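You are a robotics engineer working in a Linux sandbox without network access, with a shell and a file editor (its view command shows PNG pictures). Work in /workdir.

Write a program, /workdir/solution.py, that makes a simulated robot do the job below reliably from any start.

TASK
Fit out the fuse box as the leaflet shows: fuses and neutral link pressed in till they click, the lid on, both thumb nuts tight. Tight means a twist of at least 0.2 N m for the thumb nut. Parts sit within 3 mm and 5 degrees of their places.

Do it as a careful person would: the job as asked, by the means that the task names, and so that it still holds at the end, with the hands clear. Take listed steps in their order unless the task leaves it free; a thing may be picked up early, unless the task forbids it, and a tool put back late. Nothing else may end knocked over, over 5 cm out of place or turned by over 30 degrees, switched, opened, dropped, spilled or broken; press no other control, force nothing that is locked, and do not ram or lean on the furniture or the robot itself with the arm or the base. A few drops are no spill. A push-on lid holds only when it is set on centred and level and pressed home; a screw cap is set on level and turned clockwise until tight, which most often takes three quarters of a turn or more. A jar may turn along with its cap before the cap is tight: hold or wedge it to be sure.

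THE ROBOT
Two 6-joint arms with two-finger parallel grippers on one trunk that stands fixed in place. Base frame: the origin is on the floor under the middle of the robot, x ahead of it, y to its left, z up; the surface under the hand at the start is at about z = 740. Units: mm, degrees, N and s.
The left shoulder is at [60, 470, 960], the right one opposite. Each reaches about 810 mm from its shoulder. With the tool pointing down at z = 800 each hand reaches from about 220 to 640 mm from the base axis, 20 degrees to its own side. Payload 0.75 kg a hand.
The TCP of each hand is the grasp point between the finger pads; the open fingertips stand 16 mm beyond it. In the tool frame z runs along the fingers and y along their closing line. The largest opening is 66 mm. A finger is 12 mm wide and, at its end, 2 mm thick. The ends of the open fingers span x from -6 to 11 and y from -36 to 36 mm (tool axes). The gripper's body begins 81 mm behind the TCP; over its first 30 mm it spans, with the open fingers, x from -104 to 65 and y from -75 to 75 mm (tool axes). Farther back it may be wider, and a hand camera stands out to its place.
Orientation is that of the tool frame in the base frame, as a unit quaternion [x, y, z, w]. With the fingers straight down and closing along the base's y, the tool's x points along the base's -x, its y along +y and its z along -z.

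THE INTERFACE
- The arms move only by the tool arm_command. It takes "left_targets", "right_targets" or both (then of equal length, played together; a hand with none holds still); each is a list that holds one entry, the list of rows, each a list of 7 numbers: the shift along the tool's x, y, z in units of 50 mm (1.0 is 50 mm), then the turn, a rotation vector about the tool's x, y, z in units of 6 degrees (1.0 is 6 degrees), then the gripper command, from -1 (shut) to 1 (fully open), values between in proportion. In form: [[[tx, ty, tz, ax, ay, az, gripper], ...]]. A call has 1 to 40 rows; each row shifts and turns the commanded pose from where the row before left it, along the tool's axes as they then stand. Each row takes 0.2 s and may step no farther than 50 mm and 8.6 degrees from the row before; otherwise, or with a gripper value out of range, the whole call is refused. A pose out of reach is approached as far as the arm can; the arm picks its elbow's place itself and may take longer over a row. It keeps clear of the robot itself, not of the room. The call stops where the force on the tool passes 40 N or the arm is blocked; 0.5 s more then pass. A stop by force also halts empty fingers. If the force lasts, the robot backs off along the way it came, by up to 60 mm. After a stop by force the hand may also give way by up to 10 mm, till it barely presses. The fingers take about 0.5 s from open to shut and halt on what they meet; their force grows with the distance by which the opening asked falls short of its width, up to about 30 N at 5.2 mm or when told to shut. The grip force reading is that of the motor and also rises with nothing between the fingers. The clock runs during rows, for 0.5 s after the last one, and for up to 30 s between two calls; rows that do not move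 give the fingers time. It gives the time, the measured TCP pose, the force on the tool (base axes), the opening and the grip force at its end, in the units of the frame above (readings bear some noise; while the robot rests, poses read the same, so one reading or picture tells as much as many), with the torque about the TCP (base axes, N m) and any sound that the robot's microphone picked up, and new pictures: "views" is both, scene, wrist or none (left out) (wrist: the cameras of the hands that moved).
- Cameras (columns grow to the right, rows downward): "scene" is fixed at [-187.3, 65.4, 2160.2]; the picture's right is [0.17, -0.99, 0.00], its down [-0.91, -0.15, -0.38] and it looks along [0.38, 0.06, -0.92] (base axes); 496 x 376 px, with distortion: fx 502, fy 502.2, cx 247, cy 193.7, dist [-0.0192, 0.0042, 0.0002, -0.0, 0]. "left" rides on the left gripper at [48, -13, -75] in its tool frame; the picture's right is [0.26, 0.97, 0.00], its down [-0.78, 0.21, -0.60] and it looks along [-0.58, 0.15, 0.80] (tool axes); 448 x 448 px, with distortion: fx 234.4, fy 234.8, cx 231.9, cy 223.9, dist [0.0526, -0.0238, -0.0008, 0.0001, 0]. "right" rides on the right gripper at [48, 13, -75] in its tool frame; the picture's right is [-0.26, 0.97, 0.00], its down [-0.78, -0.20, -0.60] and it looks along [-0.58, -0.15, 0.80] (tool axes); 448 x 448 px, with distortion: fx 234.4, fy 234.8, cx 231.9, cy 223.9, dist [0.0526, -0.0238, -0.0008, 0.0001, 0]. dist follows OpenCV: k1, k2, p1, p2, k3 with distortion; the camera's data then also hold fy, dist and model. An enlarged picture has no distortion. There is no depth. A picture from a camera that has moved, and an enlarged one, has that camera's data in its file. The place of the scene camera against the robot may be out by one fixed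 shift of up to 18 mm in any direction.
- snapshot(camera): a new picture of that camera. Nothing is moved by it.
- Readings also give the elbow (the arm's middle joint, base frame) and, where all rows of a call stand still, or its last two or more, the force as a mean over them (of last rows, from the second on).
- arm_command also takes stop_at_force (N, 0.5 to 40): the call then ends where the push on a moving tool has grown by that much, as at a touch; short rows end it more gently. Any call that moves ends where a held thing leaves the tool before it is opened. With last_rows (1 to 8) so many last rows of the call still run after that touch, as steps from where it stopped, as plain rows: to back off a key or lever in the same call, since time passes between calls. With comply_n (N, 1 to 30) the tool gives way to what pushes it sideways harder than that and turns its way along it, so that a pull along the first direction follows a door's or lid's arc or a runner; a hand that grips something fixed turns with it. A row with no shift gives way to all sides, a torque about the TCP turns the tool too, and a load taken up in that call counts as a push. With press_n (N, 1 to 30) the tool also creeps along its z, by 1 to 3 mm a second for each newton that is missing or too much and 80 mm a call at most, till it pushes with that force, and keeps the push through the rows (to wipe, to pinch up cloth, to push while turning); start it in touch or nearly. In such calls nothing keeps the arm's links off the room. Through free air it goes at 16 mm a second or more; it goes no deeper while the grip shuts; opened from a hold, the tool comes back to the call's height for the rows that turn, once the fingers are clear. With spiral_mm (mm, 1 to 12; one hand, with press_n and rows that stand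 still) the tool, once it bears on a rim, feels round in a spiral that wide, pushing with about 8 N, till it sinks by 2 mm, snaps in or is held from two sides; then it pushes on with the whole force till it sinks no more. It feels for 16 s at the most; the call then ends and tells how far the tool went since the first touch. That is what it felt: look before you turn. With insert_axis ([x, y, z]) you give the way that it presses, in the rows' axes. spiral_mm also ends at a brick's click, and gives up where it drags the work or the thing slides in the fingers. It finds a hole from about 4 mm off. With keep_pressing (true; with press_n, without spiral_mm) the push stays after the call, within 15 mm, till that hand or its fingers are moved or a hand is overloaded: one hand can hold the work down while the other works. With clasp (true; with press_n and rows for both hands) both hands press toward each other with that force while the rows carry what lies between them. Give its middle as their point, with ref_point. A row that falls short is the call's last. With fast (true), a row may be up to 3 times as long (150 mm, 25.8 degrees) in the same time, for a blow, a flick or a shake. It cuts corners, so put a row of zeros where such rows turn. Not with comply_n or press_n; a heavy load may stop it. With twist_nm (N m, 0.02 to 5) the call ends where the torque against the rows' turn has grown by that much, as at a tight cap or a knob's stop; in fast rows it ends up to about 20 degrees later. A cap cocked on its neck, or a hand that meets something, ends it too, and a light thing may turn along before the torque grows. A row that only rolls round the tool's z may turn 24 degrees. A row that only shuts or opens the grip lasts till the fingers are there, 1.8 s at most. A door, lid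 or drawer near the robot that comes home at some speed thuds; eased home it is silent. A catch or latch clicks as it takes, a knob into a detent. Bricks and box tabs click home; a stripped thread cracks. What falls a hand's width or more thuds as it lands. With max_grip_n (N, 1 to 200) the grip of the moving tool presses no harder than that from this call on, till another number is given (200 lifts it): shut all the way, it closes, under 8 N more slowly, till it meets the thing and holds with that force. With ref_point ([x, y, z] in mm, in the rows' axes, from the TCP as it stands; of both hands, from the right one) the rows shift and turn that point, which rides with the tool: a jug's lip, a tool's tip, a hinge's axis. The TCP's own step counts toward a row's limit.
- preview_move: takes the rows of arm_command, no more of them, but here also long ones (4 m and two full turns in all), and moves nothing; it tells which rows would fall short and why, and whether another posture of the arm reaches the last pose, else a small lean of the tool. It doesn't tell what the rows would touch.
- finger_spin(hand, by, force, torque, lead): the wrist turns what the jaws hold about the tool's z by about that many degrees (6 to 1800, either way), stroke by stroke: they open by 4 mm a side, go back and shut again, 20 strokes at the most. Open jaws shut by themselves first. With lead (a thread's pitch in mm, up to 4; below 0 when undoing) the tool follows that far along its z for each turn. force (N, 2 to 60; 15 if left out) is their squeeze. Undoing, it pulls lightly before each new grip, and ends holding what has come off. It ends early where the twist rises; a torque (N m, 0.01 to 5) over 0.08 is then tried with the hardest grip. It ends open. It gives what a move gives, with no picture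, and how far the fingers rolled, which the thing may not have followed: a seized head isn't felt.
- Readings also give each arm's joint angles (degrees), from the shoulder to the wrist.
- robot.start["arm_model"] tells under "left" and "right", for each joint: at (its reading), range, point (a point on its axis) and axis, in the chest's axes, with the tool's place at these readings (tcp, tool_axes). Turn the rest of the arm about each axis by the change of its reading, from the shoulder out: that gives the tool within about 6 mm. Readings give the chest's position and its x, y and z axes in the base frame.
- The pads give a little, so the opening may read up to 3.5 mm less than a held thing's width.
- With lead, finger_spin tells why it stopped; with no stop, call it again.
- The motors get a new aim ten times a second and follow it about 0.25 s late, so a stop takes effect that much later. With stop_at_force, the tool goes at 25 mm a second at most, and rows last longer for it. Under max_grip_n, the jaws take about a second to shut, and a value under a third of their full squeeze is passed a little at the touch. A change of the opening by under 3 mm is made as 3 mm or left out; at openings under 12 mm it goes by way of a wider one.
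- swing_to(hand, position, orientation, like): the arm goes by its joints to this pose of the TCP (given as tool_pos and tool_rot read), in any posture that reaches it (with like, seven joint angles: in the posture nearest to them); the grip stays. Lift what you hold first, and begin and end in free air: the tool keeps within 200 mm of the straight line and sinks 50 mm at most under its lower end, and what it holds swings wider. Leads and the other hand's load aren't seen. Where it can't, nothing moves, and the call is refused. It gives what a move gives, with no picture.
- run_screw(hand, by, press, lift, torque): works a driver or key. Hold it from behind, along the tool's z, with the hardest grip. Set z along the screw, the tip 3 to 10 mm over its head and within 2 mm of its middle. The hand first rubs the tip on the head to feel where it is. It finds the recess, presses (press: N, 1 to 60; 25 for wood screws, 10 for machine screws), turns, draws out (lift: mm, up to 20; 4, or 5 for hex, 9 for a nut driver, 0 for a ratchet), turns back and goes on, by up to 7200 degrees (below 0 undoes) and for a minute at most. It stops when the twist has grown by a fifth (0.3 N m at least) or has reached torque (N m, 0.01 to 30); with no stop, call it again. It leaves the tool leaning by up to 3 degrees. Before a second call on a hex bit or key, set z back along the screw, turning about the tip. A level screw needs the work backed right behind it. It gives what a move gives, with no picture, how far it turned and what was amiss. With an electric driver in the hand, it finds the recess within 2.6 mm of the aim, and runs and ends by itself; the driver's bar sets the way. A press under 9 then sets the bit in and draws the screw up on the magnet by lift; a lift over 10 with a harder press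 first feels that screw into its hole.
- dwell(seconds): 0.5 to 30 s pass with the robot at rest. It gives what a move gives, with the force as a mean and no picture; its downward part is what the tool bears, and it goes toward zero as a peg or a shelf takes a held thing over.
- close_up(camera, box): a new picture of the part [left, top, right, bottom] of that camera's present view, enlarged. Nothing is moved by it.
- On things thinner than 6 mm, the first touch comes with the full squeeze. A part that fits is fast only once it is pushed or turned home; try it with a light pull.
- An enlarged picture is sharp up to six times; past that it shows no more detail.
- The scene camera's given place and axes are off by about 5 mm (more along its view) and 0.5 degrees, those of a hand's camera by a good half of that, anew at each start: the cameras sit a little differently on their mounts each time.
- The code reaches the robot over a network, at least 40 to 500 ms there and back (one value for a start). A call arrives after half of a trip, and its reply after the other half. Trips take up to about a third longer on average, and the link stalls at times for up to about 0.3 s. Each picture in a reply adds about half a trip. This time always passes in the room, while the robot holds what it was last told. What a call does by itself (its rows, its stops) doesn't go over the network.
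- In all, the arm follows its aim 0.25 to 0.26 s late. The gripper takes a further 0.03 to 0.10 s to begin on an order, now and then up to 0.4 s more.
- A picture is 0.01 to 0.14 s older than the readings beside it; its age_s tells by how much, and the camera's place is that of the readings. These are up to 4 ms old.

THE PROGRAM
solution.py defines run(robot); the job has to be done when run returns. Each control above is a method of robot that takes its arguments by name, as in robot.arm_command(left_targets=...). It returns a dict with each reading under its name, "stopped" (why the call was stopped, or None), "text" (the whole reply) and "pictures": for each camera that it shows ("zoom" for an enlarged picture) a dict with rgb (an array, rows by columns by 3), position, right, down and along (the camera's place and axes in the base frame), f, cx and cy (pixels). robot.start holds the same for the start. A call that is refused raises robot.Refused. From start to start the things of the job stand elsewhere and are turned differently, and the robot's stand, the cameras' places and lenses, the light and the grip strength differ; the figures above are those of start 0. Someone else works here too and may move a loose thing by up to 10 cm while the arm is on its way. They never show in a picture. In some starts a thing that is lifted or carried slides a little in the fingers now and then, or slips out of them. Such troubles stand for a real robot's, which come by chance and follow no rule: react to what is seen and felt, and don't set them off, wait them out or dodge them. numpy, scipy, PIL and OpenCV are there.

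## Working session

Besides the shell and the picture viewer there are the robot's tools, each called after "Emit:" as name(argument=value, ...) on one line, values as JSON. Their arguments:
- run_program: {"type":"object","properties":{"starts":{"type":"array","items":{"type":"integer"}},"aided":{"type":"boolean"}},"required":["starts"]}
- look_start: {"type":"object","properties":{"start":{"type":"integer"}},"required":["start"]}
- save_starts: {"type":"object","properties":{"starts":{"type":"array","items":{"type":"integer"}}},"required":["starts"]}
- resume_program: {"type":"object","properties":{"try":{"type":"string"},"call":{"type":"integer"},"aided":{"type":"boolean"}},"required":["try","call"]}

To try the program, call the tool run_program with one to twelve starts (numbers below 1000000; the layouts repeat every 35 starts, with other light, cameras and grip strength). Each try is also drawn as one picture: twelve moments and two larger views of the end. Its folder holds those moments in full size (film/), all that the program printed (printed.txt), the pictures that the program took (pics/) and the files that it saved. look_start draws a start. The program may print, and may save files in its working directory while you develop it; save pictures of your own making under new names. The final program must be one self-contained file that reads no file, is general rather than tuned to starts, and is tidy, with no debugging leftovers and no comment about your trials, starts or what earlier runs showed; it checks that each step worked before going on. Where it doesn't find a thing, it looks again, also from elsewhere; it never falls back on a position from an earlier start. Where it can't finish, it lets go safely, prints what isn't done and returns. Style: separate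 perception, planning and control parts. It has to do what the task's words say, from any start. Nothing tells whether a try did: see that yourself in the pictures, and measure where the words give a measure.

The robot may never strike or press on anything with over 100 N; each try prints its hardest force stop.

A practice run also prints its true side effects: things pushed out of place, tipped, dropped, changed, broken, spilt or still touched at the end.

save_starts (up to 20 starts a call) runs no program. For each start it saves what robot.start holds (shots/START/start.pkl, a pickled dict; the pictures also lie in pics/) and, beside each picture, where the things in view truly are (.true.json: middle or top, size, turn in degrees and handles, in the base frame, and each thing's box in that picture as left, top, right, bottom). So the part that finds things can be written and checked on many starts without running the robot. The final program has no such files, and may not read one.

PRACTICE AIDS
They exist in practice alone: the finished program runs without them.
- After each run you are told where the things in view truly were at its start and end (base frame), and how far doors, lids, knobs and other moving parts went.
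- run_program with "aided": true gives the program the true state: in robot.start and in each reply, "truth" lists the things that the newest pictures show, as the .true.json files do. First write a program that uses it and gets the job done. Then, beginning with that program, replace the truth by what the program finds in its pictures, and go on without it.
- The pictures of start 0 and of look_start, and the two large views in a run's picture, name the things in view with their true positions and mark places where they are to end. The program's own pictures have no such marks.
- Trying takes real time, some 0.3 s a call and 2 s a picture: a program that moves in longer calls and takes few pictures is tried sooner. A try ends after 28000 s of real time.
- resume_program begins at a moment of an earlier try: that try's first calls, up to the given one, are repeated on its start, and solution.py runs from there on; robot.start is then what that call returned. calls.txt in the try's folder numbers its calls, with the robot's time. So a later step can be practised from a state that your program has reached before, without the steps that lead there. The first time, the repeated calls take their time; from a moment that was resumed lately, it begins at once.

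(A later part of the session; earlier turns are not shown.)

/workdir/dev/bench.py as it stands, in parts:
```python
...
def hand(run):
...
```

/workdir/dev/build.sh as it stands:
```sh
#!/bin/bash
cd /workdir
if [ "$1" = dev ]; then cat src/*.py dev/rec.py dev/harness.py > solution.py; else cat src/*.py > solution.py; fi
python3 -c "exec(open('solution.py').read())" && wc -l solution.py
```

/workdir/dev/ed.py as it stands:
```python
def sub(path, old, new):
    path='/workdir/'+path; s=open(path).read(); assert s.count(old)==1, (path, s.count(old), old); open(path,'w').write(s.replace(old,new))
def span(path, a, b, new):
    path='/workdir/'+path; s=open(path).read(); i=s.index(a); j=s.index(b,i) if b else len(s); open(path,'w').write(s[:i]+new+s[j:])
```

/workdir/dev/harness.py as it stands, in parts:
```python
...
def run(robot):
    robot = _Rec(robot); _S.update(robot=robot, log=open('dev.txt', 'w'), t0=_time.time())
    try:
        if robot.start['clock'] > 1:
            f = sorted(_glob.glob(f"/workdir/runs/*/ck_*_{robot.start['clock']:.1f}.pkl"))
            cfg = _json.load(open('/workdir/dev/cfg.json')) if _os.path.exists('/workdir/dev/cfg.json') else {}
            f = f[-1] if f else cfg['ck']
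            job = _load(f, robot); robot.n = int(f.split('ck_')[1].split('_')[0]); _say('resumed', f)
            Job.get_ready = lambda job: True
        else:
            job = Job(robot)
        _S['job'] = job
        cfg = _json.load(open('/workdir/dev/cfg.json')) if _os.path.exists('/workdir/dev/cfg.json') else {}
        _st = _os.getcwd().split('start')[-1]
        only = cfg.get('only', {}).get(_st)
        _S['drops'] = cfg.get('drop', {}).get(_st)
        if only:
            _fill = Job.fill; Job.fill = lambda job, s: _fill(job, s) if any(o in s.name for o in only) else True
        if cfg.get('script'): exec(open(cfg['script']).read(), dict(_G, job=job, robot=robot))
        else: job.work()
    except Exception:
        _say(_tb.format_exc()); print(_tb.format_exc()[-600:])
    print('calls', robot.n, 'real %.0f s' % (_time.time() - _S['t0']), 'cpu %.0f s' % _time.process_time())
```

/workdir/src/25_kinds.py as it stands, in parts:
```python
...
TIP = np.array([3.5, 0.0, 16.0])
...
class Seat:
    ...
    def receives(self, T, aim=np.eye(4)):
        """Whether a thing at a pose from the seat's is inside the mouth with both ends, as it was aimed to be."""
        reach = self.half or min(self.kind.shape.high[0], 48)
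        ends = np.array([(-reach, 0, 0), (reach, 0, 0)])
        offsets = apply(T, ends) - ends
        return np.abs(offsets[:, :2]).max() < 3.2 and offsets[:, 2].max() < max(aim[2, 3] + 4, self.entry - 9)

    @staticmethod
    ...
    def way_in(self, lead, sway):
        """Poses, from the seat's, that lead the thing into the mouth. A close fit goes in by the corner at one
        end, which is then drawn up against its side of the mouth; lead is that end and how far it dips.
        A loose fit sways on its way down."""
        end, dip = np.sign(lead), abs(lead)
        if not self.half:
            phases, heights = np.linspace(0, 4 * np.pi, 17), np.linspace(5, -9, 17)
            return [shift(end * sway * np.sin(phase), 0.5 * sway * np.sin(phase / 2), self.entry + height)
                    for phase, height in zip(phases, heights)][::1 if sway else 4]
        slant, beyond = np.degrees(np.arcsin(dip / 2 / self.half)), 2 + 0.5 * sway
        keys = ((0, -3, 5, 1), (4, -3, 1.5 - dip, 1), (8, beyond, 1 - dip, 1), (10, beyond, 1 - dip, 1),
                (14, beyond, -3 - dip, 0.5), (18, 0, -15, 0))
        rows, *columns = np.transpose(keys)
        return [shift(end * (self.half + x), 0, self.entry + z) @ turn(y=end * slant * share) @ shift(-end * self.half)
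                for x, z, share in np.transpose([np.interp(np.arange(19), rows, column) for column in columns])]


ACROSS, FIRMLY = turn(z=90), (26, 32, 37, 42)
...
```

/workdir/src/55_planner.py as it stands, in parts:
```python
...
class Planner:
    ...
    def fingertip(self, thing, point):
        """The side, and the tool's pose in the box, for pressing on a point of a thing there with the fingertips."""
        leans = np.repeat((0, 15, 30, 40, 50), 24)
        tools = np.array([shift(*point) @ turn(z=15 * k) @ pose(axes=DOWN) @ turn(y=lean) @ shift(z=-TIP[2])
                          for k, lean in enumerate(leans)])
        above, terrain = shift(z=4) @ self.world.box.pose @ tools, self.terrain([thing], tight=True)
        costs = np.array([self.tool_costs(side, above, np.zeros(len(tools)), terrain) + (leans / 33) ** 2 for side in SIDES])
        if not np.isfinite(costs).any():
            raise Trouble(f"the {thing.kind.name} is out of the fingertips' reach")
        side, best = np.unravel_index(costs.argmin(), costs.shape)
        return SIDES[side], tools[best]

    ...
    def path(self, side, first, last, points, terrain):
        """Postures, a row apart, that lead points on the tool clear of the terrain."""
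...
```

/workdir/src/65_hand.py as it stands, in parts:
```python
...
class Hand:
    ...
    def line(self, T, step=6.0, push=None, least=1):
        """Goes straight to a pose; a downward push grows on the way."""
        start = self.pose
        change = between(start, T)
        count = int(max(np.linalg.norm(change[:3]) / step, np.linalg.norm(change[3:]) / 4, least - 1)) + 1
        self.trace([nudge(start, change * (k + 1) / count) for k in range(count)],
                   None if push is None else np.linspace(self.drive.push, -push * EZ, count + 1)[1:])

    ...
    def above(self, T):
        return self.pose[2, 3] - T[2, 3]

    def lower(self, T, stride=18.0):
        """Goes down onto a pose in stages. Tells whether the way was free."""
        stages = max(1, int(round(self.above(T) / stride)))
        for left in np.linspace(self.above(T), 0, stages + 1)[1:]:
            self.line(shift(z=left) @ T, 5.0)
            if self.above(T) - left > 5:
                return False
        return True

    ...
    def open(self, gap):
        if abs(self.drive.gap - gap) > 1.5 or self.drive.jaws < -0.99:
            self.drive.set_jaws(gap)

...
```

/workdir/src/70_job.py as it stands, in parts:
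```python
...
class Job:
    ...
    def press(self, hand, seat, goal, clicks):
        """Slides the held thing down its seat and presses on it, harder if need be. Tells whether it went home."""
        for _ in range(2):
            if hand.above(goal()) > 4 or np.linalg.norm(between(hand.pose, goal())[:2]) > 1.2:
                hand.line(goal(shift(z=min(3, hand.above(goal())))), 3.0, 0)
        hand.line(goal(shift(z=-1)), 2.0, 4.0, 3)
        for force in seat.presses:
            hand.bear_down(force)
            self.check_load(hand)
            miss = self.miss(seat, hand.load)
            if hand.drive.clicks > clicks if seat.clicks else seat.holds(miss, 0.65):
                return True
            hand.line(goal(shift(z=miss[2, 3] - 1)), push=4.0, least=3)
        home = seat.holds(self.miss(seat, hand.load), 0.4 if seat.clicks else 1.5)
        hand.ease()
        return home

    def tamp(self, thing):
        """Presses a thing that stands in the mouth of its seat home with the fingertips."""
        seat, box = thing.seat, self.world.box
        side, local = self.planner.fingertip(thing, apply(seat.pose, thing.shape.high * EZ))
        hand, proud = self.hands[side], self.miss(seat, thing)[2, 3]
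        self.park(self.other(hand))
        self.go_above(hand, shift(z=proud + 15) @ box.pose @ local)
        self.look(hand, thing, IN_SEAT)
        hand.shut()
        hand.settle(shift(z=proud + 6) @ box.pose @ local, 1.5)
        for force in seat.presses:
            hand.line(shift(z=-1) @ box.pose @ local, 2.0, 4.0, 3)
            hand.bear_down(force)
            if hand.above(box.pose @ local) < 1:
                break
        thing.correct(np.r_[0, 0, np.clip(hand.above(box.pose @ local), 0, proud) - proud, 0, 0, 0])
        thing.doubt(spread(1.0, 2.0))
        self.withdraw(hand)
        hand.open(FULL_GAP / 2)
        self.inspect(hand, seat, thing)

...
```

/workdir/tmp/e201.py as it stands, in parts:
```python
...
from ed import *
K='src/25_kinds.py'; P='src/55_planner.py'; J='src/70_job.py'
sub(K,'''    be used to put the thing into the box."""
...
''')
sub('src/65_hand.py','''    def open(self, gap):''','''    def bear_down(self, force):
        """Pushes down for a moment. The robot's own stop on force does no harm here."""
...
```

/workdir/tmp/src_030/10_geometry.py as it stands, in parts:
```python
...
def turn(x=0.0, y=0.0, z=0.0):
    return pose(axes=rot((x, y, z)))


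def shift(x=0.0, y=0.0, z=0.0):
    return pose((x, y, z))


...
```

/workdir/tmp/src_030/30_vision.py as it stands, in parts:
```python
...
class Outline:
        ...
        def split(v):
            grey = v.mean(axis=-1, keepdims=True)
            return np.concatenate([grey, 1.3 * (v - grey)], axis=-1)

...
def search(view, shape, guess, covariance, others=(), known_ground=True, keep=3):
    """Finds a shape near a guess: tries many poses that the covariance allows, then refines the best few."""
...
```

```bash
cd /workdir/runs; python3 - <<'EOF'
import glob,re,collections
st=collections.defaultdict(list)
for f in sorted(glob.glob('02[459]_*/dev.txt')+glob.glob('032_*/dev.txt')):
    cur=None
    for l in open(f):
        m=re.search(r'FIT \w+ (.*) lean',l)
        if m: cur=m.group(1).split()[-1] if 'grommet' in m.group(1) or 'cover' in m.group(1) or 'link' in m.group(1) else m.group(1).split()[0]; st[cur].append([])
        if 'RECEIVES' in l and cur:
            v=[float(x) for x in re.search(r'\[(.*)\]',l).group(1).split()]
            st[cur][-1].append(('True' in l,v))
for k,v in st.items():
    print(k,len(v),collections.Counter(sum(not a for a,_ in x) for x in v))
for k in('grommet','partition'):
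    print(k,[(round(b[0],1),round(b[1],1),b[2],round(b[4])) for x in st[k] for a,b in x if not a])
EOF
```

```text
grommet 115 Counter({0: 103, 1: 7, 5: 4, 4: 1})
fuse 111 Counter({0: 101, 1: 8, 3: 1, 2: 1})
link 35 Counter({0: 32, 1: 2, 5: 1})
partition 98 Counter({0: 95, 1: 1, 5: 1, 3: 1})
cover 65 Counter({0: 63, 2: 2})
lid 33 Counter({0: 33})
far 33 Counter({0: 33})
near 33 Counter({0: 33})
grommet [(-3.1, -2.9, 24.1, 0), (-3.0, -2.6, 17.2, 0), (-4.0, -3.1, 24.7, 1), (-1.1, -0.5, 18.3, 0), (3.3, 2.9, 25.6, 0), (0.2, 1.0, 23.8, 0), (0.4, 0.3, 19.7, 0), (2.2, 1.4, 23.4, 0), (-1.5, 0.4, 21.8, 12), (-0.3, 1.3, 22.9, 0), (0.7, 0.7, 23.7, 0), (-1.7, 5.2, 24.2, 0), (1.5, 1.2, 22.9, 0), (0.1, 0.3, 20.7, 0), (-0.3, 1.2, 22.5, 0), (0.3, -5.3, 24.7, 1), (-0.2, -1.6, 24.5, 0), (-0.4, -1.2, 24.7, 0), (-0.3, -1.0, 24.6, 0), (-0.6, -1.1, 24.7, 0), (1.4, 0.7, 22.0, -17), (0.4, -4.8, 25.2, 0), (-5.2, -3.5, 25.2, 1), (-1.3, -0.8, 23.9, 0), (-1.3, -0.4, 17.8, 0), (-1.3, -0.4, 19.9, 0), (0.4, -0.4, 21.5, -16), (-2.3, -0.9, 24.6, 1), (-1.1, -1.0, 24.3, 1), (-1.9, -3.9, 25.1, 0), (-0.1, -2.8, 25.2, 0)]
partition [(3.6, -3.6, 19.2, -1), (-3.0, -4.5, 4.6, 0), (-2.2, -3.7, 7.6, 0), (-1.2, -3.9, 6.6, 0), (-0.8, -4.4, 8.1, 0), (-6.0, -9.3, 16.8, 0), (-0.7, -3.8, 7.2, -1), (1.0, -3.9, 8.0, 0), (5.9, -4.4, 7.5, -1)]
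```

```bash
cd /workdir; cat > tmp/e202.py <<'EOF'
import sys; sys.path.insert(0,'/workdir/dev')
from ed import *
K='src/25_kinds.py'; P='src/55_planner.py'; J='src/70_job.py'
sub(P,"@ turn(y=lean) @ shift(z=-TIP[2])","@ turn(y=lean) @ shift(3, 0, -TIP[2])")
sub(J,"            if hand.above(box.pose @ local) < 1:","            if hand.above(box.pose @ local) < 1.5:")
sub('src/65_hand.py','''            self.line(shift(z=left) @ T, 5.0)
            if self.above(T) - left > 5:
                return False
''','''            for _ in range(2):
                self.line(shift(z=left) @ T, 5.0)
                if self.above(T) - left < 5:
                    break
            else:
                return False
''')
sub(K,'''        return np.abs(offsets[:, :2]).max() < 3.2 and offsets[:, 2].max() < max(aim[2, 3] + 4, self.entry - 9)
''','''        highest = max(aim[2, 3] + 4, self.entry - (6 if self.plain else 9))
        return np.abs(offsets[:, :2]).max() < 3.2 and offsets[:, 2].max() < highest
''')
sub(K,'''        A loose fit sways on its way down."""''','''        Either kind of fit sways on its way down."""''')
span(K,'''        return [shift(end * (self.half + x), 0''','''

ACROSS,''','''        columns = [np.interp(np.arange(19), rows, column) for column in columns]
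        return [shift(end * (self.half + x), y, self.entry + z) @ turn(y=end * slant * share) @ shift(-end * self.half)
                for x, z, share, y in zip(*columns, 0.6 * sway * np.sin(np.linspace(0, 4 * np.pi, 19)))]
''')
EOF
python3 tmp/e202.py; cd dev; export OMP_NUM_THREADS=1 OPENBLAS_NUM_THREADS=1 OPENCV_FOR_THREADS_NUM=1; (for s in 1 2 3; do timeout 190 python3 t11.py show=60 jit=4 seed=$s 21 24 25 31; done > ../tmp/o1.txt 2>&1 & for s in 1 2 3; do timeout 190 python3 t11.py show=60 jit=4 seed=$s 27 30 3; done > ../tmp/o2.txt 2>&1; wait); cat ../tmp/o1.txt ../tmp/o2.txt | sort -n | cut -c1-330
```

```text
3 [419. 248.] 38s 23 moves 
3 [420. 249.] 41s 24 moves 
3 [426. 245.] 41s 24 moves 
21 [421. 101.] 34s 24 moves EARLY near thumb nut@far right grommet:l32>[556, 57]
21 [423.  98.] 34s 24 moves EARLY near thumb nut@far right grommet:l32>[558, 53]
21 [425.  99.] 35s 24 moves EARLY near thumb nut@far right grommet:l32>[562, 54]
24 [468. 161.] 47s 27 moves fuse L3@:l69>[568, 29]skew[5, 0, 14]
24 [472. 147.] 52s 26 moves fuse L3@:l73>[573, 15]skew[0, 5, 14]
24 [472. 150.] 52s 26 moves fuse L3@:l69>[574, 18]skew[0, 5, 14]
25 [412.  89.] 33s 23 moves near grommet@:r45![569, -44]skew[0, 0, -14]
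25 [419. 100.] 32s 23 moves near grommet@:r44![575, -33]skew[0, -5, -7]
25 [429.  95.] 35s 23 moves near grommet@:r46![584, -38]skew[0, -10, 7]
27 [466.  42.] 56s 23 moves far right grommet@:l37![240, -80] SHORT | EARLY near thumb nut@lid:r29>[607, -75]
27 [474.  48.] 66s 23 moves far right grommet@:l37![250, -90] SHORT | EARLY near thumb nut@lid:r32>[614, -69]
27 [482.  53.] 69s 24 moves far left grommet@:l31![260, -40] SHORT | far right grommet@:l37![280, -50] SHORT
30 [473. 148.] 60s 29 moves fuse L3@:l77>[613, 21]skew[-10, 0, -14]
30 [475. 154.] 60s 29 moves far right grommet@:l33![625, 263]skew[0, 0, 14] | fuse L3@:l69>[615, 26]skew[-10, -5, -14]
30 [479. 153.] 57s 30 moves fuse L3@:l77>[618, 25]skew[-10, 0, -14]
31 [421. 111.] 45s 24 moves fuse L3@:l45>[519, -35]skew[5, 0, 7]
31 [423. 105.] 44s 24 moves fuse L3@:l50>[521, -41]skew[0, -5, 7]
31 [425. 104.] 40s 23 moves fuse L3@:l52>[523, -42]skew[0, -5, 7]
```

```bash
cd /workdir; echo '{}' > dev/cfg.json; sed -n '/def way_in/,/^ACROSS/p' src/25_kinds.py; dev/build.sh; cp solution.py tmp/final_033.py; rm -rf tmp/src_033; cp -r src tmp/src_033; python3 -m pyflakes solution.py 2>&1 | head; awk 'length>130' solution.py | head -5
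```

```text
    def way_in(self, lead, sway):
        """Poses, from the seat's, that lead the thing into the mouth. A close fit goes in by the corner at one
        end, which is then drawn up against its side of the mouth; lead is that end and how far it dips.
        Either kind of fit sways on its way down."""
        end, dip = np.sign(lead), abs(lead)
        if not self.half:
            phases, heights = np.linspace(0, 4 * np.pi, 17), np.linspace(5, -9, 17)
            return [shift(end * sway * np.sin(phase), 0.5 * sway * np.sin(phase / 2), self.entry + height)
                    for phase, height in zip(phases, heights)][::1 if sway else 4]
        slant, beyond = np.degrees(np.arcsin(dip / 2 / self.half)), 2 + 0.5 * sway
        keys = ((0, -3, 5, 1), (4, -3, 1.5 - dip, 1), (8, beyond, 1 - dip, 1), (10, beyond, 1 - dip, 1),
                (14, beyond, -3 - dip, 0.5), (18, 0, -15, 0))
        rows, *columns = np.transpose(keys)
        columns = [np.interp(np.arange(19), rows, column) for column in columns]
        return [shift(end * (self.half + x), y, self.entry + z) @ turn(y=end * slant * share) @ shift(-end * self.half)
                for x, z, share, y in zip(*columns, 0.6 * sway * np.sin(np.linspace(0, 4 * np.pi, 19)))]


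ACROSS, FIRMLY = turn(z=90), (26, 32, 37, 42)
2576 solution.py
python3.13: No module named pyflakes
```

Emit:
run_program(starts=[32,33,34,91,94,95,97,100,101,35,37,45])

```text
start 32: the program ran to its end; ended at 1527 s after 696 calls; force stops 0; side effects: none; picture: runs/033_start32/film.png
truly, at the start (base frame, mm): wide grommet middle [360.0, 268.0, 753.0], turned -2.0 degrees; narrow grommet middle [253.0, 23.0, 753.0], turned -25.0 degrees; narrow grommet middle [576.0, 100.0, 753.0], turned 155.0 degrees; partition middle [513.0, -92.0, 779.0], turned -90.0 degrees; partition middle [513.0, -137.0, 779.0], turned -90.0 degrees; partition middle [513.0, -179.0, 779.0], turned -90.0 degrees; terminal cover middle [365.0, -36.0, 752.0], turned 0.0 degrees; terminal cover middle [322.0, 421.0, 752.0], turned 75.0 degrees; box lid middle [492.0, 446.0, 778.0], turned -83.0 degrees; blade fuse middle [371.0, -91.0, 764.0], turned -100.0 degrees; blade fuse middle [262.0, -411.0, 754.0], turned 137.0 degrees; blade fuse middle [546.0, -353.0, 754.0], turned 89.0 degrees; neutral link middle [351.0, -191.0, 751.0], turned -100.0 degrees; thumb nut middle [591.0, -143.0, 750.0], turned 100.0 degrees; thumb nut middle [299.0, -281.0, 750.0], turned 124.0 degrees; leaflet middle [722.0, 107.0, 873.0], turned -91.0 degrees
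truly, at the end (base frame, mm): wide grommet middle [330.0, 100.0, 763.0], turned -90.0 degrees; narrow grommet middle [516.0, 130.0, 763.0], turned -90.0 degrees; narrow grommet middle [516.0, 66.0, 763.0], turned 90.0 degrees; partition middle [423.0, 147.0, 779.0], turned 90.0 degrees; partition middle [423.0, 52.0, 779.0], turned -90.0 degrees; partition middle [423.0, 100.0, 779.0], turned 90.0 degrees; terminal cover middle [364.0, 101.0, 782.0], turned 90.0 degrees; terminal cover middle [481.0, 100.0, 782.0], turned 90.0 degrees; box lid middle [424.0, 101.0, 814.0], turned -90.0 degrees; blade fuse middle [423.0, 172.0, 780.0], turned -90.0 degrees; blade fuse middle [423.0, 76.0, 780.0], turned 90.0 degrees; blade fuse middle [423.0, 124.0, 780.0], turned -90.0 degrees; neutral link middle [423.0, 28.0, 780.0], turned -90.0 degrees; thumb nut middle [343.0, 10.0, 840.0], turned 141.0 degrees; thumb nut middle [503.0, 190.0, 840.0], turned -118.0 degrees
fuse L3: the fuse isn't where it was
The fuse box is fitted out.

start 33: the program ran to its end; ended at 1886 s after 722 calls; force stops 0; side effects: none; picture: runs/033_start33/film.png
truly, at the start (base frame, mm): wide grommet middle [230.0, 270.0, 753.0], turned -116.0 degrees; narrow grommet middle [313.0, 273.0, 753.0], turned -72.0 degrees; narrow grommet middle [308.0, -79.0, 753.0], turned -79.0 degrees; partition middle [513.0, 8.0, 779.0], turned -90.0 degrees; partition middle [513.0, -37.0, 779.0], turned -90.0 degrees; partition middle [513.0, -79.0, 779.0], turned -90.0 degrees; terminal cover middle [350.0, 32.0, 752.0], turned -7.0 degrees; terminal cover middle [289.0, 418.0, 752.0], turned 97.0 degrees; box lid middle [476.0, 502.0, 778.0], turned -73.0 degrees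; blade fuse middle [558.0, 229.0, 754.0], turned 68.0 degrees; blade fuse middle [457.0, -149.0, 754.0], turned -148.0 degrees; blade fuse middle [404.0, -33.0, 754.0], turned -83.0 degrees; neutral link middle [276.0, -255.0, 751.0], turned 157.0 degrees; thumb nut middle [379.0, -202.0, 750.0], turned 53.0 degrees; thumb nut middle [634.0, -208.0, 750.0], turned -177.0 degrees
truly, at the end (base frame, mm): wide grommet middle [330.0, 199.0, 763.0], turned -89.0 degrees; narrow grommet middle [516.0, 166.0, 763.0], turned -90.0 degrees; narrow grommet middle [517.0, 230.0, 763.0], turned -90.0 degrees; partition middle [423.0, 152.0, 779.0], turned -90.0 degrees; partition middle [424.0, 248.0, 779.0], turned -90.0 degrees; partition middle [423.0, 200.0, 779.0], turned 90.0 degrees; terminal cover middle [365.0, 200.0, 782.0], turned -90.0 degrees; terminal cover middle [481.0, 200.0, 782.0], turned 90.0 degrees; box lid middle [423.0, 200.0, 814.0], turned -90.0 degrees; blade fuse middle [423.0, 176.0, 780.0], turned -90.0 degrees; blade fuse middle [423.0, 224.0, 780.0], turned -90.0 degrees; blade fuse middle [423.0, 272.0, 780.0], turned 90.0 degrees; neutral link middle [423.0, 128.0, 780.0], turned -90.0 degrees; thumb nut middle [503.0, 290.0, 840.0], turned -168.0 degrees; thumb nut middle [343.0, 110.0, 840.0], turned 71.0 degrees
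The fuse box is fitted out.

start 34: the program ran to its end; ended at 1667 s after 684 calls; force stops 0; side effects: none; picture: runs/033_start34/film.png
truly, at the start (base frame, mm): wide grommet middle [573.0, 232.0, 753.0], turned -104.0 degrees; narrow grommet middle [321.0, 37.0, 753.0], turned -139.0 degrees; narrow grommet middle [390.0, 5.0, 753.0], turned -42.0 degrees; partition middle [513.0, 8.0, 779.0], turned -90.0 degrees; partition middle [513.0, -37.0, 779.0], turned -90.0 degrees; partition middle [513.0, -79.0, 779.0], turned -90.0 degrees; terminal cover middle [318.0, -249.0, 752.0], turned 36.0 degrees; terminal cover middle [273.0, 455.0, 752.0], turned -56.0 degrees; box lid middle [476.0, 515.0, 778.0], turned -112.0 degrees; blade fuse middle [527.0, -175.0, 754.0], turned 179.0 degrees; blade fuse middle [262.0, 293.0, 754.0], turned -25.0 degrees; blade fuse middle [644.0, -168.0, 754.0], turned -124.0 degrees; neutral link middle [406.0, -129.0, 751.0], turned -178.0 degrees; thumb nut middle [579.0, -292.0, 750.0], turned -7.0 degrees; thumb nut middle [335.0, -151.0, 750.0], turned 172.0 degrees
truly, at the end (base frame, mm): wide grommet middle [330.0, 200.0, 763.0], turned -90.0 degrees; narrow grommet middle [516.0, 230.0, 763.0], turned -90.0 degrees; narrow grommet middle [516.0, 166.0, 763.0], turned 90.0 degrees; partition middle [423.0, 153.0, 779.0], turned -90.0 degrees; partition middle [423.0, 200.0, 779.0], turned -90.0 degrees; partition middle [423.0, 248.0, 779.0], turned -90.0 degrees; terminal cover middle [365.0, 200.0, 782.0], turned -90.0 degrees; terminal cover middle [482.0, 199.0, 782.0], turned -90.0 degrees; box lid middle [423.0, 201.0, 814.0], turned -90.0 degrees; blade fuse middle [423.0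, 272.0, 780.0], turned 90.0 degrees; blade fuse middle [423.0, 224.0, 780.0], turned 90.0 degrees; blade fuse middle [423.0, 176.0, 780.0], turned 90.0 degrees; neutral link middle [423.0, 128.0, 780.0], turned -90.0 degrees; thumb nut middle [343.0, 110.0, 840.0], turned 47.0 degrees; thumb nut middle [503.0, 290.0, 840.0], turned -59.0 degrees
fuse L1: stopped in row 7 (right hand): the held thing left the tool; the commanded pose is now the measured one
The fuse box is fitted out.

start 91: the program ran to its end; ended at 1643 s after 680 calls; force stops 0; side effects: none; picture: runs/033_start91/film.png
truly, at the start (base frame, mm): wide grommet middle [260.0, -16.0, 753.0], turned -126.0 degrees; narrow grommet middle [398.0, -42.0, 753.0], turned -109.0 degrees; narrow grommet middle [220.0, -150.0, 753.0], turned -71.0 degrees; partition middle [513.0, -92.0, 779.0], turned -90.0 degrees; partition middle [513.0, -137.0, 779.0], turned -90.0 degrees; partition middle [513.0, -179.0, 779.0], turned -90.0 degrees; terminal cover middle [354.0, -168.0, 752.0], turned 0.0 degrees; terminal cover middle [292.0, 208.0, 752.0], turned 89.0 degrees; box lid middle [447.0, 371.0, 778.0], turned -90.0 degrees; blade fuse middle [419.0, -240.0, 754.0], turned -113.0 degrees; blade fuse middle [367.0, -352.0, 754.0], turned -116.0 degrees; blade fuse middle [341.0, -78.0, 754.0], turned 88.0 degrees; neutral link middle [644.0, -300.0, 751.0], turned -154.0 degrees; thumb nut middle [305.0, -264.0, 750.0], turned -91.0 degrees; thumb nut middle [559.0, 55.0, 750.0], turned -118.0 degrees; leaflet middle [717.0, -4.0, 873.0], turned -88.0 degrees
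truly, at the end (base frame, mm): wide grommet middle [330.0, 100.0, 763.0], turned -90.0 degrees; narrow grommet middle [516.0, 130.0, 763.0], turned 90.0 degrees; narrow grommet middle [516.0, 66.0, 763.0], turned -90.0 degrees; partition middle [423.0, 100.0, 779.0], turned 89.0 degrees; partition middle [423.0, 52.0, 779.0], turned -90.0 degrees; partition middle [424.0, 148.0, 779.0], turned 90.0 degrees; terminal cover middle [365.0, 100.0, 782.0], turned -90.0 degrees; terminal cover middle [481.0, 100.0, 782.0], turned 91.0 degrees; box lid middle [423.0, 100.0, 814.0], turned -90.0 degrees; blade fuse middle [423.0, 76.0, 780.0], turned -90.0 degrees; blade fuse middle [423.0, 124.0, 780.0], turned -90.0 degrees; blade fuse middle [423.0, 172.0, 780.0], turned -90.0 degrees; neutral link middle [423.0, 28.0, 780.0], turned -90.0 degrees; thumb nut middle [343.0, 10.0, 840.0], turned 116.0 degrees; thumb nut middle [503.0, 190.0, 840.0], turned 1.0 degrees
fuse L2: stopped in row 5 (right hand): the held thing left the tool; the commanded pose is now the measured one
The fuse box is fitted out.

start 94: the program ran to its end; ended at 1848 s after 834 calls; force stops 1, the hardest at 40 N; side effects: none; picture: runs/033_start94/film.png
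truly, at the start (base frame, mm): wide grommet middle [585.0, 282.0, 753.0], turned -140.0 degrees; narrow grommet middle [313.0, 138.0, 753.0], turned 153.0 degrees; narrow grommet middle [407.0, -86.0, 753.0], turned 85.0 degrees; partition middle [563.0, -42.0, 779.0], turned -90.0 degrees; partition middle [563.0, -87.0, 779.0], turned -90.0 degrees; partition middle [563.0, -129.0, 779.0], turned -90.0 degrees; terminal cover middle [352.0, -168.0, 752.0], turned -94.0 degrees; terminal cover middle [349.0, 499.0, 752.0], turned -100.0 degrees; box lid middle [521.0, 488.0, 778.0], turned 78.0 degrees; blade fuse middle [575.0, 18.0, 754.0], turned -89.0 degrees; blade fuse middle [480.0, 11.0, 754.0], turned 86.0 degrees; blade fuse middle [324.0, -23.0, 754.0], turned -86.0 degrees; neutral link middle [299.0, -331.0, 751.0], turned 51.0 degrees; thumb nut middle [658.0, -209.0, 750.0], turned -145.0 degrees; thumb nut middle [459.0, -227.0, 750.0], turned -46.0 degrees
truly, at the end (base frame, mm): wide grommet middle [380.0, 150.0, 763.0], turned -90.0 degrees; narrow grommet middle [566.0, 179.0, 763.0], turned -90.0 degrees; narrow grommet middle [566.0, 116.0, 763.0], turned 90.0 degrees; partition middle [473.0, 150.0, 779.0], turned 90.0 degrees; partition middle [473.0, 101.0, 779.0], turned 90.0 degrees; partition middle [473.0, 197.0, 779.0], turned 90.0 degrees; terminal cover middle [416.0, 150.0, 782.0], turned -90.0 degrees; terminal cover middle [532.0, 149.0, 782.0], turned -90.0 degrees; box lid middle [472.0, 149.0, 814.0], turned -90.0 degrees; blade fuse middle [473.0, 126.0, 780.0], turned -90.0 degrees; blade fuse middle [473.0, 174.0, 780.0], turned -90.0 degrees; blade fuse middle [473.0, 222.0, 780.0], turned 90.0 degrees; neutral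 link middle [473.0, 78.0, 780.0], turned -90.0 degrees; thumb nut middle [393.0, 60.0, 840.0], turned 74.0 degrees; thumb nut middle [553.0, 240.0, 840.0], turned 69.0 degrees
fuse L2: the fuse isn't where it was
fuse L3: stopped in row 6 (left hand): the held thing left the tool; the commanded pose is now the measured one
neutral link: the neutral link didn't go home
partition 3: the partition isn't where it was
The fuse box is fitted out.

start 95: the program ran to its end; ended at 1583 s after 679 calls; force stops 0; side effects: none; picture: runs/033_start95/film.png
truly, at the start (base frame, mm): wide grommet middle [579.0, -33.0, 753.0], turned -108.0 degrees; narrow grommet middle [572.0, 240.0, 753.0], turned 149.0 degrees; narrow grommet middle [261.0, 104.0, 753.0], turned -135.0 degrees; partition middle [513.0, -91.0, 779.0], turned -90.0 degrees; partition middle [513.0, -136.0, 779.0], turned -90.0 degrees; partition middle [513.0, -179.0, 779.0], turned -90.0 degrees; terminal cover middle [286.0, -144.0, 752.0], turned 26.0 degrees; terminal cover middle [254.0, 230.0, 752.0], turned 87.0 degrees; box lid middle [461.0, 409.0, 778.0], turned 86.0 degrees; blade fuse middle [333.0, -249.0, 754.0], turned 92.0 degrees; blade fuse middle [238.0, 0.0, 754.0], turned 11.0 degrees; blade fuse middle [283.0, -373.0, 754.0], turned 14.0 degrees; neutral link middle [449.0, -314.0, 751.0], turned 161.0 degrees; thumb nut middle [676.0, -220.0, 750.0], turned 87.0 degrees; thumb nut middle [486.0, -235.0, 750.0], turned 98.0 degrees; leaflet middle [728.0, 77.0, 873.0], turned -91.0 degrees
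truly, at the end (base frame, mm): wide grommet middle [330.0, 100.0, 763.0], turned -90.0 degrees; narrow grommet middle [516.0, 66.0, 763.0], turned 90.0 degrees; narrow grommet middle [516.0, 130.0, 763.0], turned -90.0 degrees; partition middle [424.0, 100.0, 779.0], turned 90.0 degrees; partition middle [422.0, 52.0, 779.0], turned -90.0 degrees; partition middle [423.0, 149.0, 779.0], turned 90.0 degrees; terminal cover middle [365.0, 99.0, 782.0], turned 90.0 degrees; terminal cover middle [481.0, 99.0, 782.0], turned -90.0 degrees; box lid middle [423.0, 100.0, 814.0], turned -90.0 degrees; blade fuse middle [423.0, 172.0, 780.0], turned 90.0 degrees; blade fuse middle [423.0, 76.0, 780.0], turned -90.0 degrees; blade fuse middle [423.0, 124.0, 780.0], turned 90.0 degrees; neutral link middle [423.0, 28.0, 780.0], turned -90.0 degrees; thumb nut middle [343.0, 10.0, 840.0], turned -39.0 degrees; thumb nut middle [503.0, 190.0, 840.0], turned -129.0 degrees
fuse L1: stopped in row 5 (right hand): the held thing left the tool; the commanded pose is now the measured one
The fuse box is fitted out.

start 97: the program ran to its end; ended at 1648 s after 719 calls; force stops 0; side effects: none; picture: runs/033_start97/film.png
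truly, at the start (base frame, mm): wide grommet middle [483.0, -108.0, 753.0], turned -177.0 degrees; narrow grommet middle [356.0, -58.0, 753.0], turned -3.0 degrees; narrow grommet middle [294.0, -284.0, 753.0], turned -60.0 degrees; partition middle [563.0, -141.0, 779.0], turned -90.0 degrees; partition middle [563.0, -186.0, 779.0], turned -90.0 degrees; partition middle [563.0, -229.0, 779.0], turned -90.0 degrees; terminal cover middle [665.0, -292.0, 752.0], turned 177.0 degrees; terminal cover middle [334.0, 332.0, 752.0], turned -82.0 degrees; box lid middle [489.0, 324.0, 778.0], turned -98.0 degrees; blade fuse middle [317.0, 94.0, 754.0], turned 167.0 degrees; blade fuse middle [314.0, -380.0, 754.0], turned 126.0 degrees; blade fuse middle [480.0, -420.0, 754.0], turned 133.0 degrees; neutral link middle [602.0, -404.0, 751.0], turned -26.0 degrees; thumb nut middle [613.0, -67.0, 750.0], turned 91.0 degrees; thumb nut middle [360.0, -181.0, 750.0], turned -63.0 degrees
truly, at the end (base frame, mm): wide grommet middle [380.0, 50.0, 763.0], turned -90.0 degrees; narrow grommet middle [566.0, 80.0, 763.0], turned -90.0 degrees; narrow grommet middle [566.0, 16.0, 763.0], turned 90.0 degrees; partition middle [474.0, 3.0, 779.0], turned -90.0 degrees; partition middle [473.0, 98.0, 779.0], turned 90.0 degrees; partition middle [474.0, 50.0, 779.0], turned -90.0 degrees; terminal cover middle [415.0, 51.0, 782.0], turned 90.0 degrees; terminal cover middle [531.0, 50.0, 782.0], turned -90.0 degrees; box lid middle [471.0, 51.0, 814.0], turned -90.0 degrees; blade fuse middle [473.0, 26.0, 780.0], turned 90.0 degrees; blade fuse middle [473.0, 122.0, 780.0], turned -90.0 degrees; blade fuse middle [473.0, 74.0, 780.0], turned -90.0 degrees; neutral link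 middle [473.0, -22.0, 780.0], turned -90.0 degrees; thumb nut middle [393.0, -40.0, 840.0], turned -38.0 degrees; thumb nut middle [553.0, 140.0, 840.0], turned -78.0 degrees
fuse L1: the fuse isn't where it was
The fuse box is fitted out.

start 100: the program ran to its end; ended at 1908 s after 739 calls; force stops 0; side effects: none; picture: runs/033_start100/film.png
truly, at the start (base frame, mm): wide grommet middle [304.0, 188.0, 753.0], turned -156.0 degrees; narrow grommet middle [624.0, 259.0, 753.0], turned 72.0 degrees; narrow grommet middle [385.0, 14.0, 753.0], turned -173.0 degrees; partition middle [563.0, -42.0, 779.0], turned -90.0 degrees; partition middle [563.0, -87.0, 779.0], turned -90.0 degrees; partition middle [563.0, -129.0, 779.0], turned -90.0 degrees; terminal cover middle [616.0, -285.0, 752.0], turned 69.0 degrees; terminal cover middle [303.0, 327.0, 752.0], turned -116.0 degrees; box lid middle [525.0, 451.0, 778.0], turned 6.0 degrees; blade fuse middle [300.0, -64.0, 754.0], turned -115.0 degrees; blade fuse middle [399.0, -307.0, 754.0], turned -143.0 degrees; blade fuse middle [612.0, 21.0, 754.0], turned 91.0 degrees; neutral link middle [455.0, -58.0, 751.0], turned 92.0 degrees; thumb nut middle [446.0, -118.0, 750.0], turned 106.0 degrees; thumb nut middle [485.0, -344.0, 750.0], turned -151.0 degrees
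truly, at the end (base frame, mm): wide grommet middle [380.0, 149.0, 763.0], turned -90.0 degrees; narrow grommet middle [566.0, 116.0, 763.0], turned 89.0 degrees; narrow grommet middle [566.0, 180.0, 763.0], turned -90.0 degrees; partition middle [472.0, 197.0, 779.0], turned -90.0 degrees; partition middle [472.0, 101.0, 779.0], turned 90.0 degrees; partition middle [473.0, 150.0, 779.0], turned 90.0 degrees; terminal cover middle [415.0, 150.0, 782.0], turned 90.0 degrees; terminal cover middle [531.0, 149.0, 782.0], turned -90.0 degrees; box lid middle [473.0, 150.0, 814.0], turned -90.0 degrees; blade fuse middle [473.0, 222.0, 780.0], turned -90.0 degrees; blade fuse middle [473.0, 174.0, 780.0], turned 90.0 degrees; blade fuse middle [473.0, 126.0, 780.0], turned 90.0 degrees; neutral link middle [473.0, 78.0, 780.0], turned -90.0 degrees; thumb nut middle [393.0, 60.0, 840.0], turned -149.0 degrees; thumb nut middle [553.0, 240.0, 840.0], turned -39.0 degrees
far left grommet: the narrow grommet didn't enter
The fuse box is fitted out.

start 101: the program ran to its end; ended at 1855 s after 809 calls; force stops 0; side effects: none; picture: runs/033_start101/film.png
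truly, at the start (base frame, mm): wide grommet middle [273.0, -69.0, 753.0], turned 70.0 degrees; narrow grommet middle [279.0, 69.0, 753.0], turned 121.0 degrees; narrow grommet middle [331.0, 283.0, 753.0], turned -15.0 degrees; partition middle [513.0, -91.0, 779.0], turned -90.0 degrees; partition middle [513.0, -136.0, 779.0], turned -90.0 degrees; partition middle [513.0, -179.0, 779.0], turned -90.0 degrees; terminal cover middle [653.0, -288.0, 752.0], turned 6.0 degrees; terminal cover middle [241.0, 341.0, 752.0], turned 97.0 degrees; box lid middle [458.0, 484.0, 778.0], turned -110.0 degrees; blade fuse middle [520.0, -47.0, 754.0], turned 84.0 degrees; blade fuse middle [372.0, -218.0, 754.0], turned -60.0 degrees; blade fuse middle [428.0, -80.0, 754.0], turned 179.0 degrees; neutral link middle [637.0, -173.0, 751.0], turned -15.0 degrees; thumb nut middle [248.0, -315.0, 750.0], turned -71.0 degrees; thumb nut middle [374.0, -109.0, 750.0], turned -180.0 degrees
truly, at the end (base frame, mm): wide grommet middle [330.0, 100.0, 763.0], turned 90.0 degrees; narrow grommet middle [516.0, 130.0, 763.0], turned -90.0 degrees; narrow grommet middle [516.0, 66.0, 763.0], turned -90.0 degrees; partition middle [423.0, 100.0, 779.0], turned 90.0 degrees; partition middle [423.0, 148.0, 779.0], turned 90.0 degrees; partition middle [423.0, 53.0, 779.0], turned -90.0 degrees; terminal cover middle [365.0, 99.0, 782.0], turned 90.0 degrees; terminal cover middle [481.0, 100.0, 782.0], turned -90.0 degrees; box lid middle [424.0, 100.0, 814.0], turned -90.0 degrees; blade fuse middle [423.0, 76.0, 780.0], turned -90.0 degrees; blade fuse middle [423.0, 124.0, 780.0], turned 90.0 degrees; blade fuse middle [423.0, 172.0, 780.0], turned -90.0 degrees; neutral link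 middle [423.0, 28.0, 780.0], turned -90.0 degrees; thumb nut middle [343.0, 10.0, 840.0], turned 134.0 degrees; thumb nut middle [503.0, 190.0, 840.0], turned -67.0 degrees
fuse L1: stopped in row 7 (left hand): the held thing left the tool; the commanded pose is now the measured one
fuse L1: stopped in row 5 (left hand): the held thing left the tool; the commanded pose is now the measured one
fuse L1: stopped in row 7 (left hand): the held thing left the tool; the commanded pose is now the measured one
yellow cover: the yellow cover doesn't sit in its place
The fuse box is fitted out.

start 35: the program ran to its end; ended at 1615 s after 676 calls; force stops 0; side effects: none; picture: runs/033_start35/film.png
truly, at the start (base frame, mm): wide grommet middle [249.0, 221.0, 753.0], turned 95.0 degrees; narrow grommet middle [536.0, 386.0, 753.0], turned -31.0 degrees; narrow grommet middle [240.0, 114.0, 753.0], turned -75.0 degrees; partition middle [513.0, 59.0, 779.0], turned -90.0 degrees; partition middle [513.0, 14.0, 779.0], turned -90.0 degrees; partition middle [513.0, -29.0, 779.0], turned -90.0 degrees; terminal cover middle [346.0, -277.0, 752.0], turned -4.0 degrees; terminal cover middle [243.0, 390.0, 752.0], turned 118.0 degrees; box lid middle [548.0, 612.0, 778.0], turned -94.0 degrees; blade fuse middle [419.0, -23.0, 754.0], turned -17.0 degrees; blade fuse middle [343.0, 57.0, 754.0], turned -168.0 degrees; blade fuse middle [315.0, -29.0, 754.0], turned 89.0 degrees; neutral link middle [291.0, -120.0, 751.0], turned 144.0 degrees; thumb nut middle [492.0, -103.0, 750.0], turned 29.0 degrees; thumb nut middle [504.0, -196.0, 750.0], turned -104.0 degrees
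truly, at the end (base frame, mm): wide grommet middle [330.0, 250.0, 763.0], turned -90.0 degrees; narrow grommet middle [516.0, 280.0, 763.0], turned 90.0 degrees; narrow grommet middle [516.0, 216.0, 763.0], turned -90.0 degrees; partition middle [423.0, 202.0, 779.0], turned 90.0 degrees; partition middle [423.0, 250.0, 779.0], turned 90.0 degrees; partition middle [423.0, 298.0, 779.0], turned 90.0 degrees; terminal cover middle [364.0, 249.0, 782.0], turned 90.0 degrees; terminal cover middle [482.0, 249.0, 782.0], turned 90.0 degrees; box lid middle [424.0, 250.0, 814.0], turned -90.0 degrees; blade fuse middle [423.0, 322.0, 780.0], turned -90.0 degrees; blade fuse middle [423.0, 274.0, 780.0], turned -90.0 degrees; blade fuse middle [423.0, 226.0, 780.0], turned 90.0 degrees; neutral link middle [423.0, 178.0, 780.0], turned -90.0 degrees; thumb nut middle [343.0, 160.0, 840.0], turned 122.0 degrees; thumb nut middle [503.0, 340.0, 840.0], turned 26.0 degrees
fuse L2: the fuse isn't where it was
The fuse box is fitted out.

start 37: the program ran to its end; ended at 1594 s after 623 calls; force stops 0; side effects: none; picture: runs/033_start37/film.png
truly, at the start (base frame, mm): wide grommet middle [252.0, 244.0, 753.0], turned -163.0 degrees; narrow grommet middle [248.0, 61.0, 753.0], turned 96.0 degrees; narrow grommet middle [517.0, 357.0, 753.0], turned 175.0 degrees; partition middle [513.0, 8.0, 779.0], turned -90.0 degrees; partition middle [513.0, -37.0, 779.0], turned -90.0 degrees; partition middle [513.0, -79.0, 779.0], turned -90.0 degrees; terminal cover middle [463.0, -305.0, 752.0], turned -35.0 degrees; terminal cover middle [266.0, 476.0, 752.0], turned 61.0 degrees; box lid middle [552.0, 580.0, 778.0], turned 95.0 degrees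; blade fuse middle [327.0, -13.0, 754.0], turned -33.0 degrees; blade fuse middle [417.0, -41.0, 754.0], turned -3.0 degrees; blade fuse middle [517.0, -169.0, 754.0], turned 82.0 degrees; neutral link middle [332.0, -228.0, 751.0], turned -84.0 degrees; thumb nut middle [251.0, 151.0, 750.0], turned 5.0 degrees; thumb nut middle [634.0, -179.0, 750.0], turned -176.0 degrees
truly, at the end (base frame, mm): wide grommet middle [330.0, 200.0, 763.0], turned 90.0 degrees; narrow grommet middle [516.0, 166.0, 763.0], turned -90.0 degrees; narrow grommet middle [516.0, 229.0, 763.0], turned 90.0 degrees; partition middle [423.0, 152.0, 779.0], turned -90.0 degrees; partition middle [423.0, 200.0, 779.0], turned -90.0 degrees; partition middle [423.0, 249.0, 779.0], turned -90.0 degrees; terminal cover middle [365.0, 200.0, 782.0], turned 90.0 degrees; terminal cover middle [482.0, 200.0, 782.0], turned 90.0 degrees; box lid middle [423.0, 200.0, 814.0], turned -90.0 degrees; blade fuse middle [423.0, 176.0, 780.0], turned -90.0 degrees; blade fuse middle [423.0, 224.0, 780.0], turned 90.0 degrees; blade fuse middle [423.0, 272.0, 780.0], turned 90.0 degrees; neutral link middle [423.0, 128.0, 780.0], turned 90.0 degrees; thumb nut middle [503.0, 290.0, 840.0], turned 146.0 degrees; thumb nut middle [343.0, 110.0, 840.0], turned 73.0 degrees
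The fuse box is fitted out.

start 45: the program ran to its end; ended at 1511 s after 593 calls; force stops 0; side effects: none; picture: runs/033_start45/film.png
truly, at the start (base frame, mm): wide grommet middle [276.0, 244.0, 753.0], turned 63.0 degrees; narrow grommet middle [252.0, 333.0, 753.0], turned 177.0 degrees; narrow grommet middle [261.0, 183.0, 753.0], turned 166.0 degrees; partition middle [513.0, 8.0, 779.0], turned -90.0 degrees; partition middle [513.0, -37.0, 779.0], turned -90.0 degrees; partition middle [513.0, -79.0, 779.0], turned -90.0 degrees; terminal cover middle [430.0, -122.0, 752.0], turned -96.0 degrees; terminal cover middle [267.0, 515.0, 752.0], turned -135.0 degrees; box lid middle [484.0, 511.0, 778.0], turned -169.0 degrees; blade fuse middle [300.0, -268.0, 754.0], turned 131.0 degrees; blade fuse middle [290.0, -15.0, 764.0], turned -119.0 degrees; blade fuse middle [280.0, -128.0, 754.0], turned 90.0 degrees; neutral link middle [465.0, -296.0, 751.0], turned -61.0 degrees; thumb nut middle [581.0, 139.0, 750.0], turned 67.0 degrees; thumb nut middle [372.0, 25.0, 750.0], turned -36.0 degrees
truly, at the end (base frame, mm): wide grommet middle [330.0, 200.0, 763.0], turned 90.0 degrees; narrow grommet middle [517.0, 166.0, 763.0], turned -90.0 degrees; narrow grommet middle [517.0, 229.0, 763.0], turned -90.0 degrees; partition middle [423.0, 153.0, 779.0], turned -90.0 degrees; partition middle [424.0, 200.0, 779.0], turned -90.0 degrees; partition middle [424.0, 248.0, 779.0], turned -90.0 degrees; terminal cover middle [365.0, 200.0, 782.0], turned 90.0 degrees; terminal cover middle [481.0, 200.0, 782.0], turned -90.0 degrees; box lid middle [424.0, 201.0, 814.0], turned -90.0 degrees; blade fuse middle [423.0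, 224.0, 780.0], turned -90.0 degrees; blade fuse middle [423.0, 272.0, 780.0], turned -90.0 degrees; blade fuse middle [423.0, 176.0, 780.0], turned -90.0 degrees; neutral link middle [423.0, 128.0, 780.0], turned 90.0 degrees; thumb nut middle [503.0, 290.0, 840.0], turned -96.0 degrees; thumb nut middle [343.0, 110.0, 840.0], turned -27.0 degrees
The fuse box is fitted out.
```

```bash
cd /workdir; ls runs/033_start94 runs/033_start94/film | head -40; grep -h "PRESSED" runs/02[459]_*/dev.txt runs/032_*/dev.txt | grep "fuse L\|link" | awk '{print $NF}' | sort | uniq -c; grep "PRESSED" runs/02[459]_*/dev.txt runs/032_*/dev.txt | grep "fuse L\|link" | grep "clicks 0" | cut -c1-160
```

```text
runs/033_start94:
calls.txt
film
film.png
pics
printed.txt
solution.py

runs/033_start94/film:
00_0s.png
01_72s.png
02_121s.png
03_207s.png
04_326s.png
05_457s.png
06_670s.png
07_828s.png
08_1044s.png
09_1284s.png
10_1502s.png
11_1848s.png
    145 1
```

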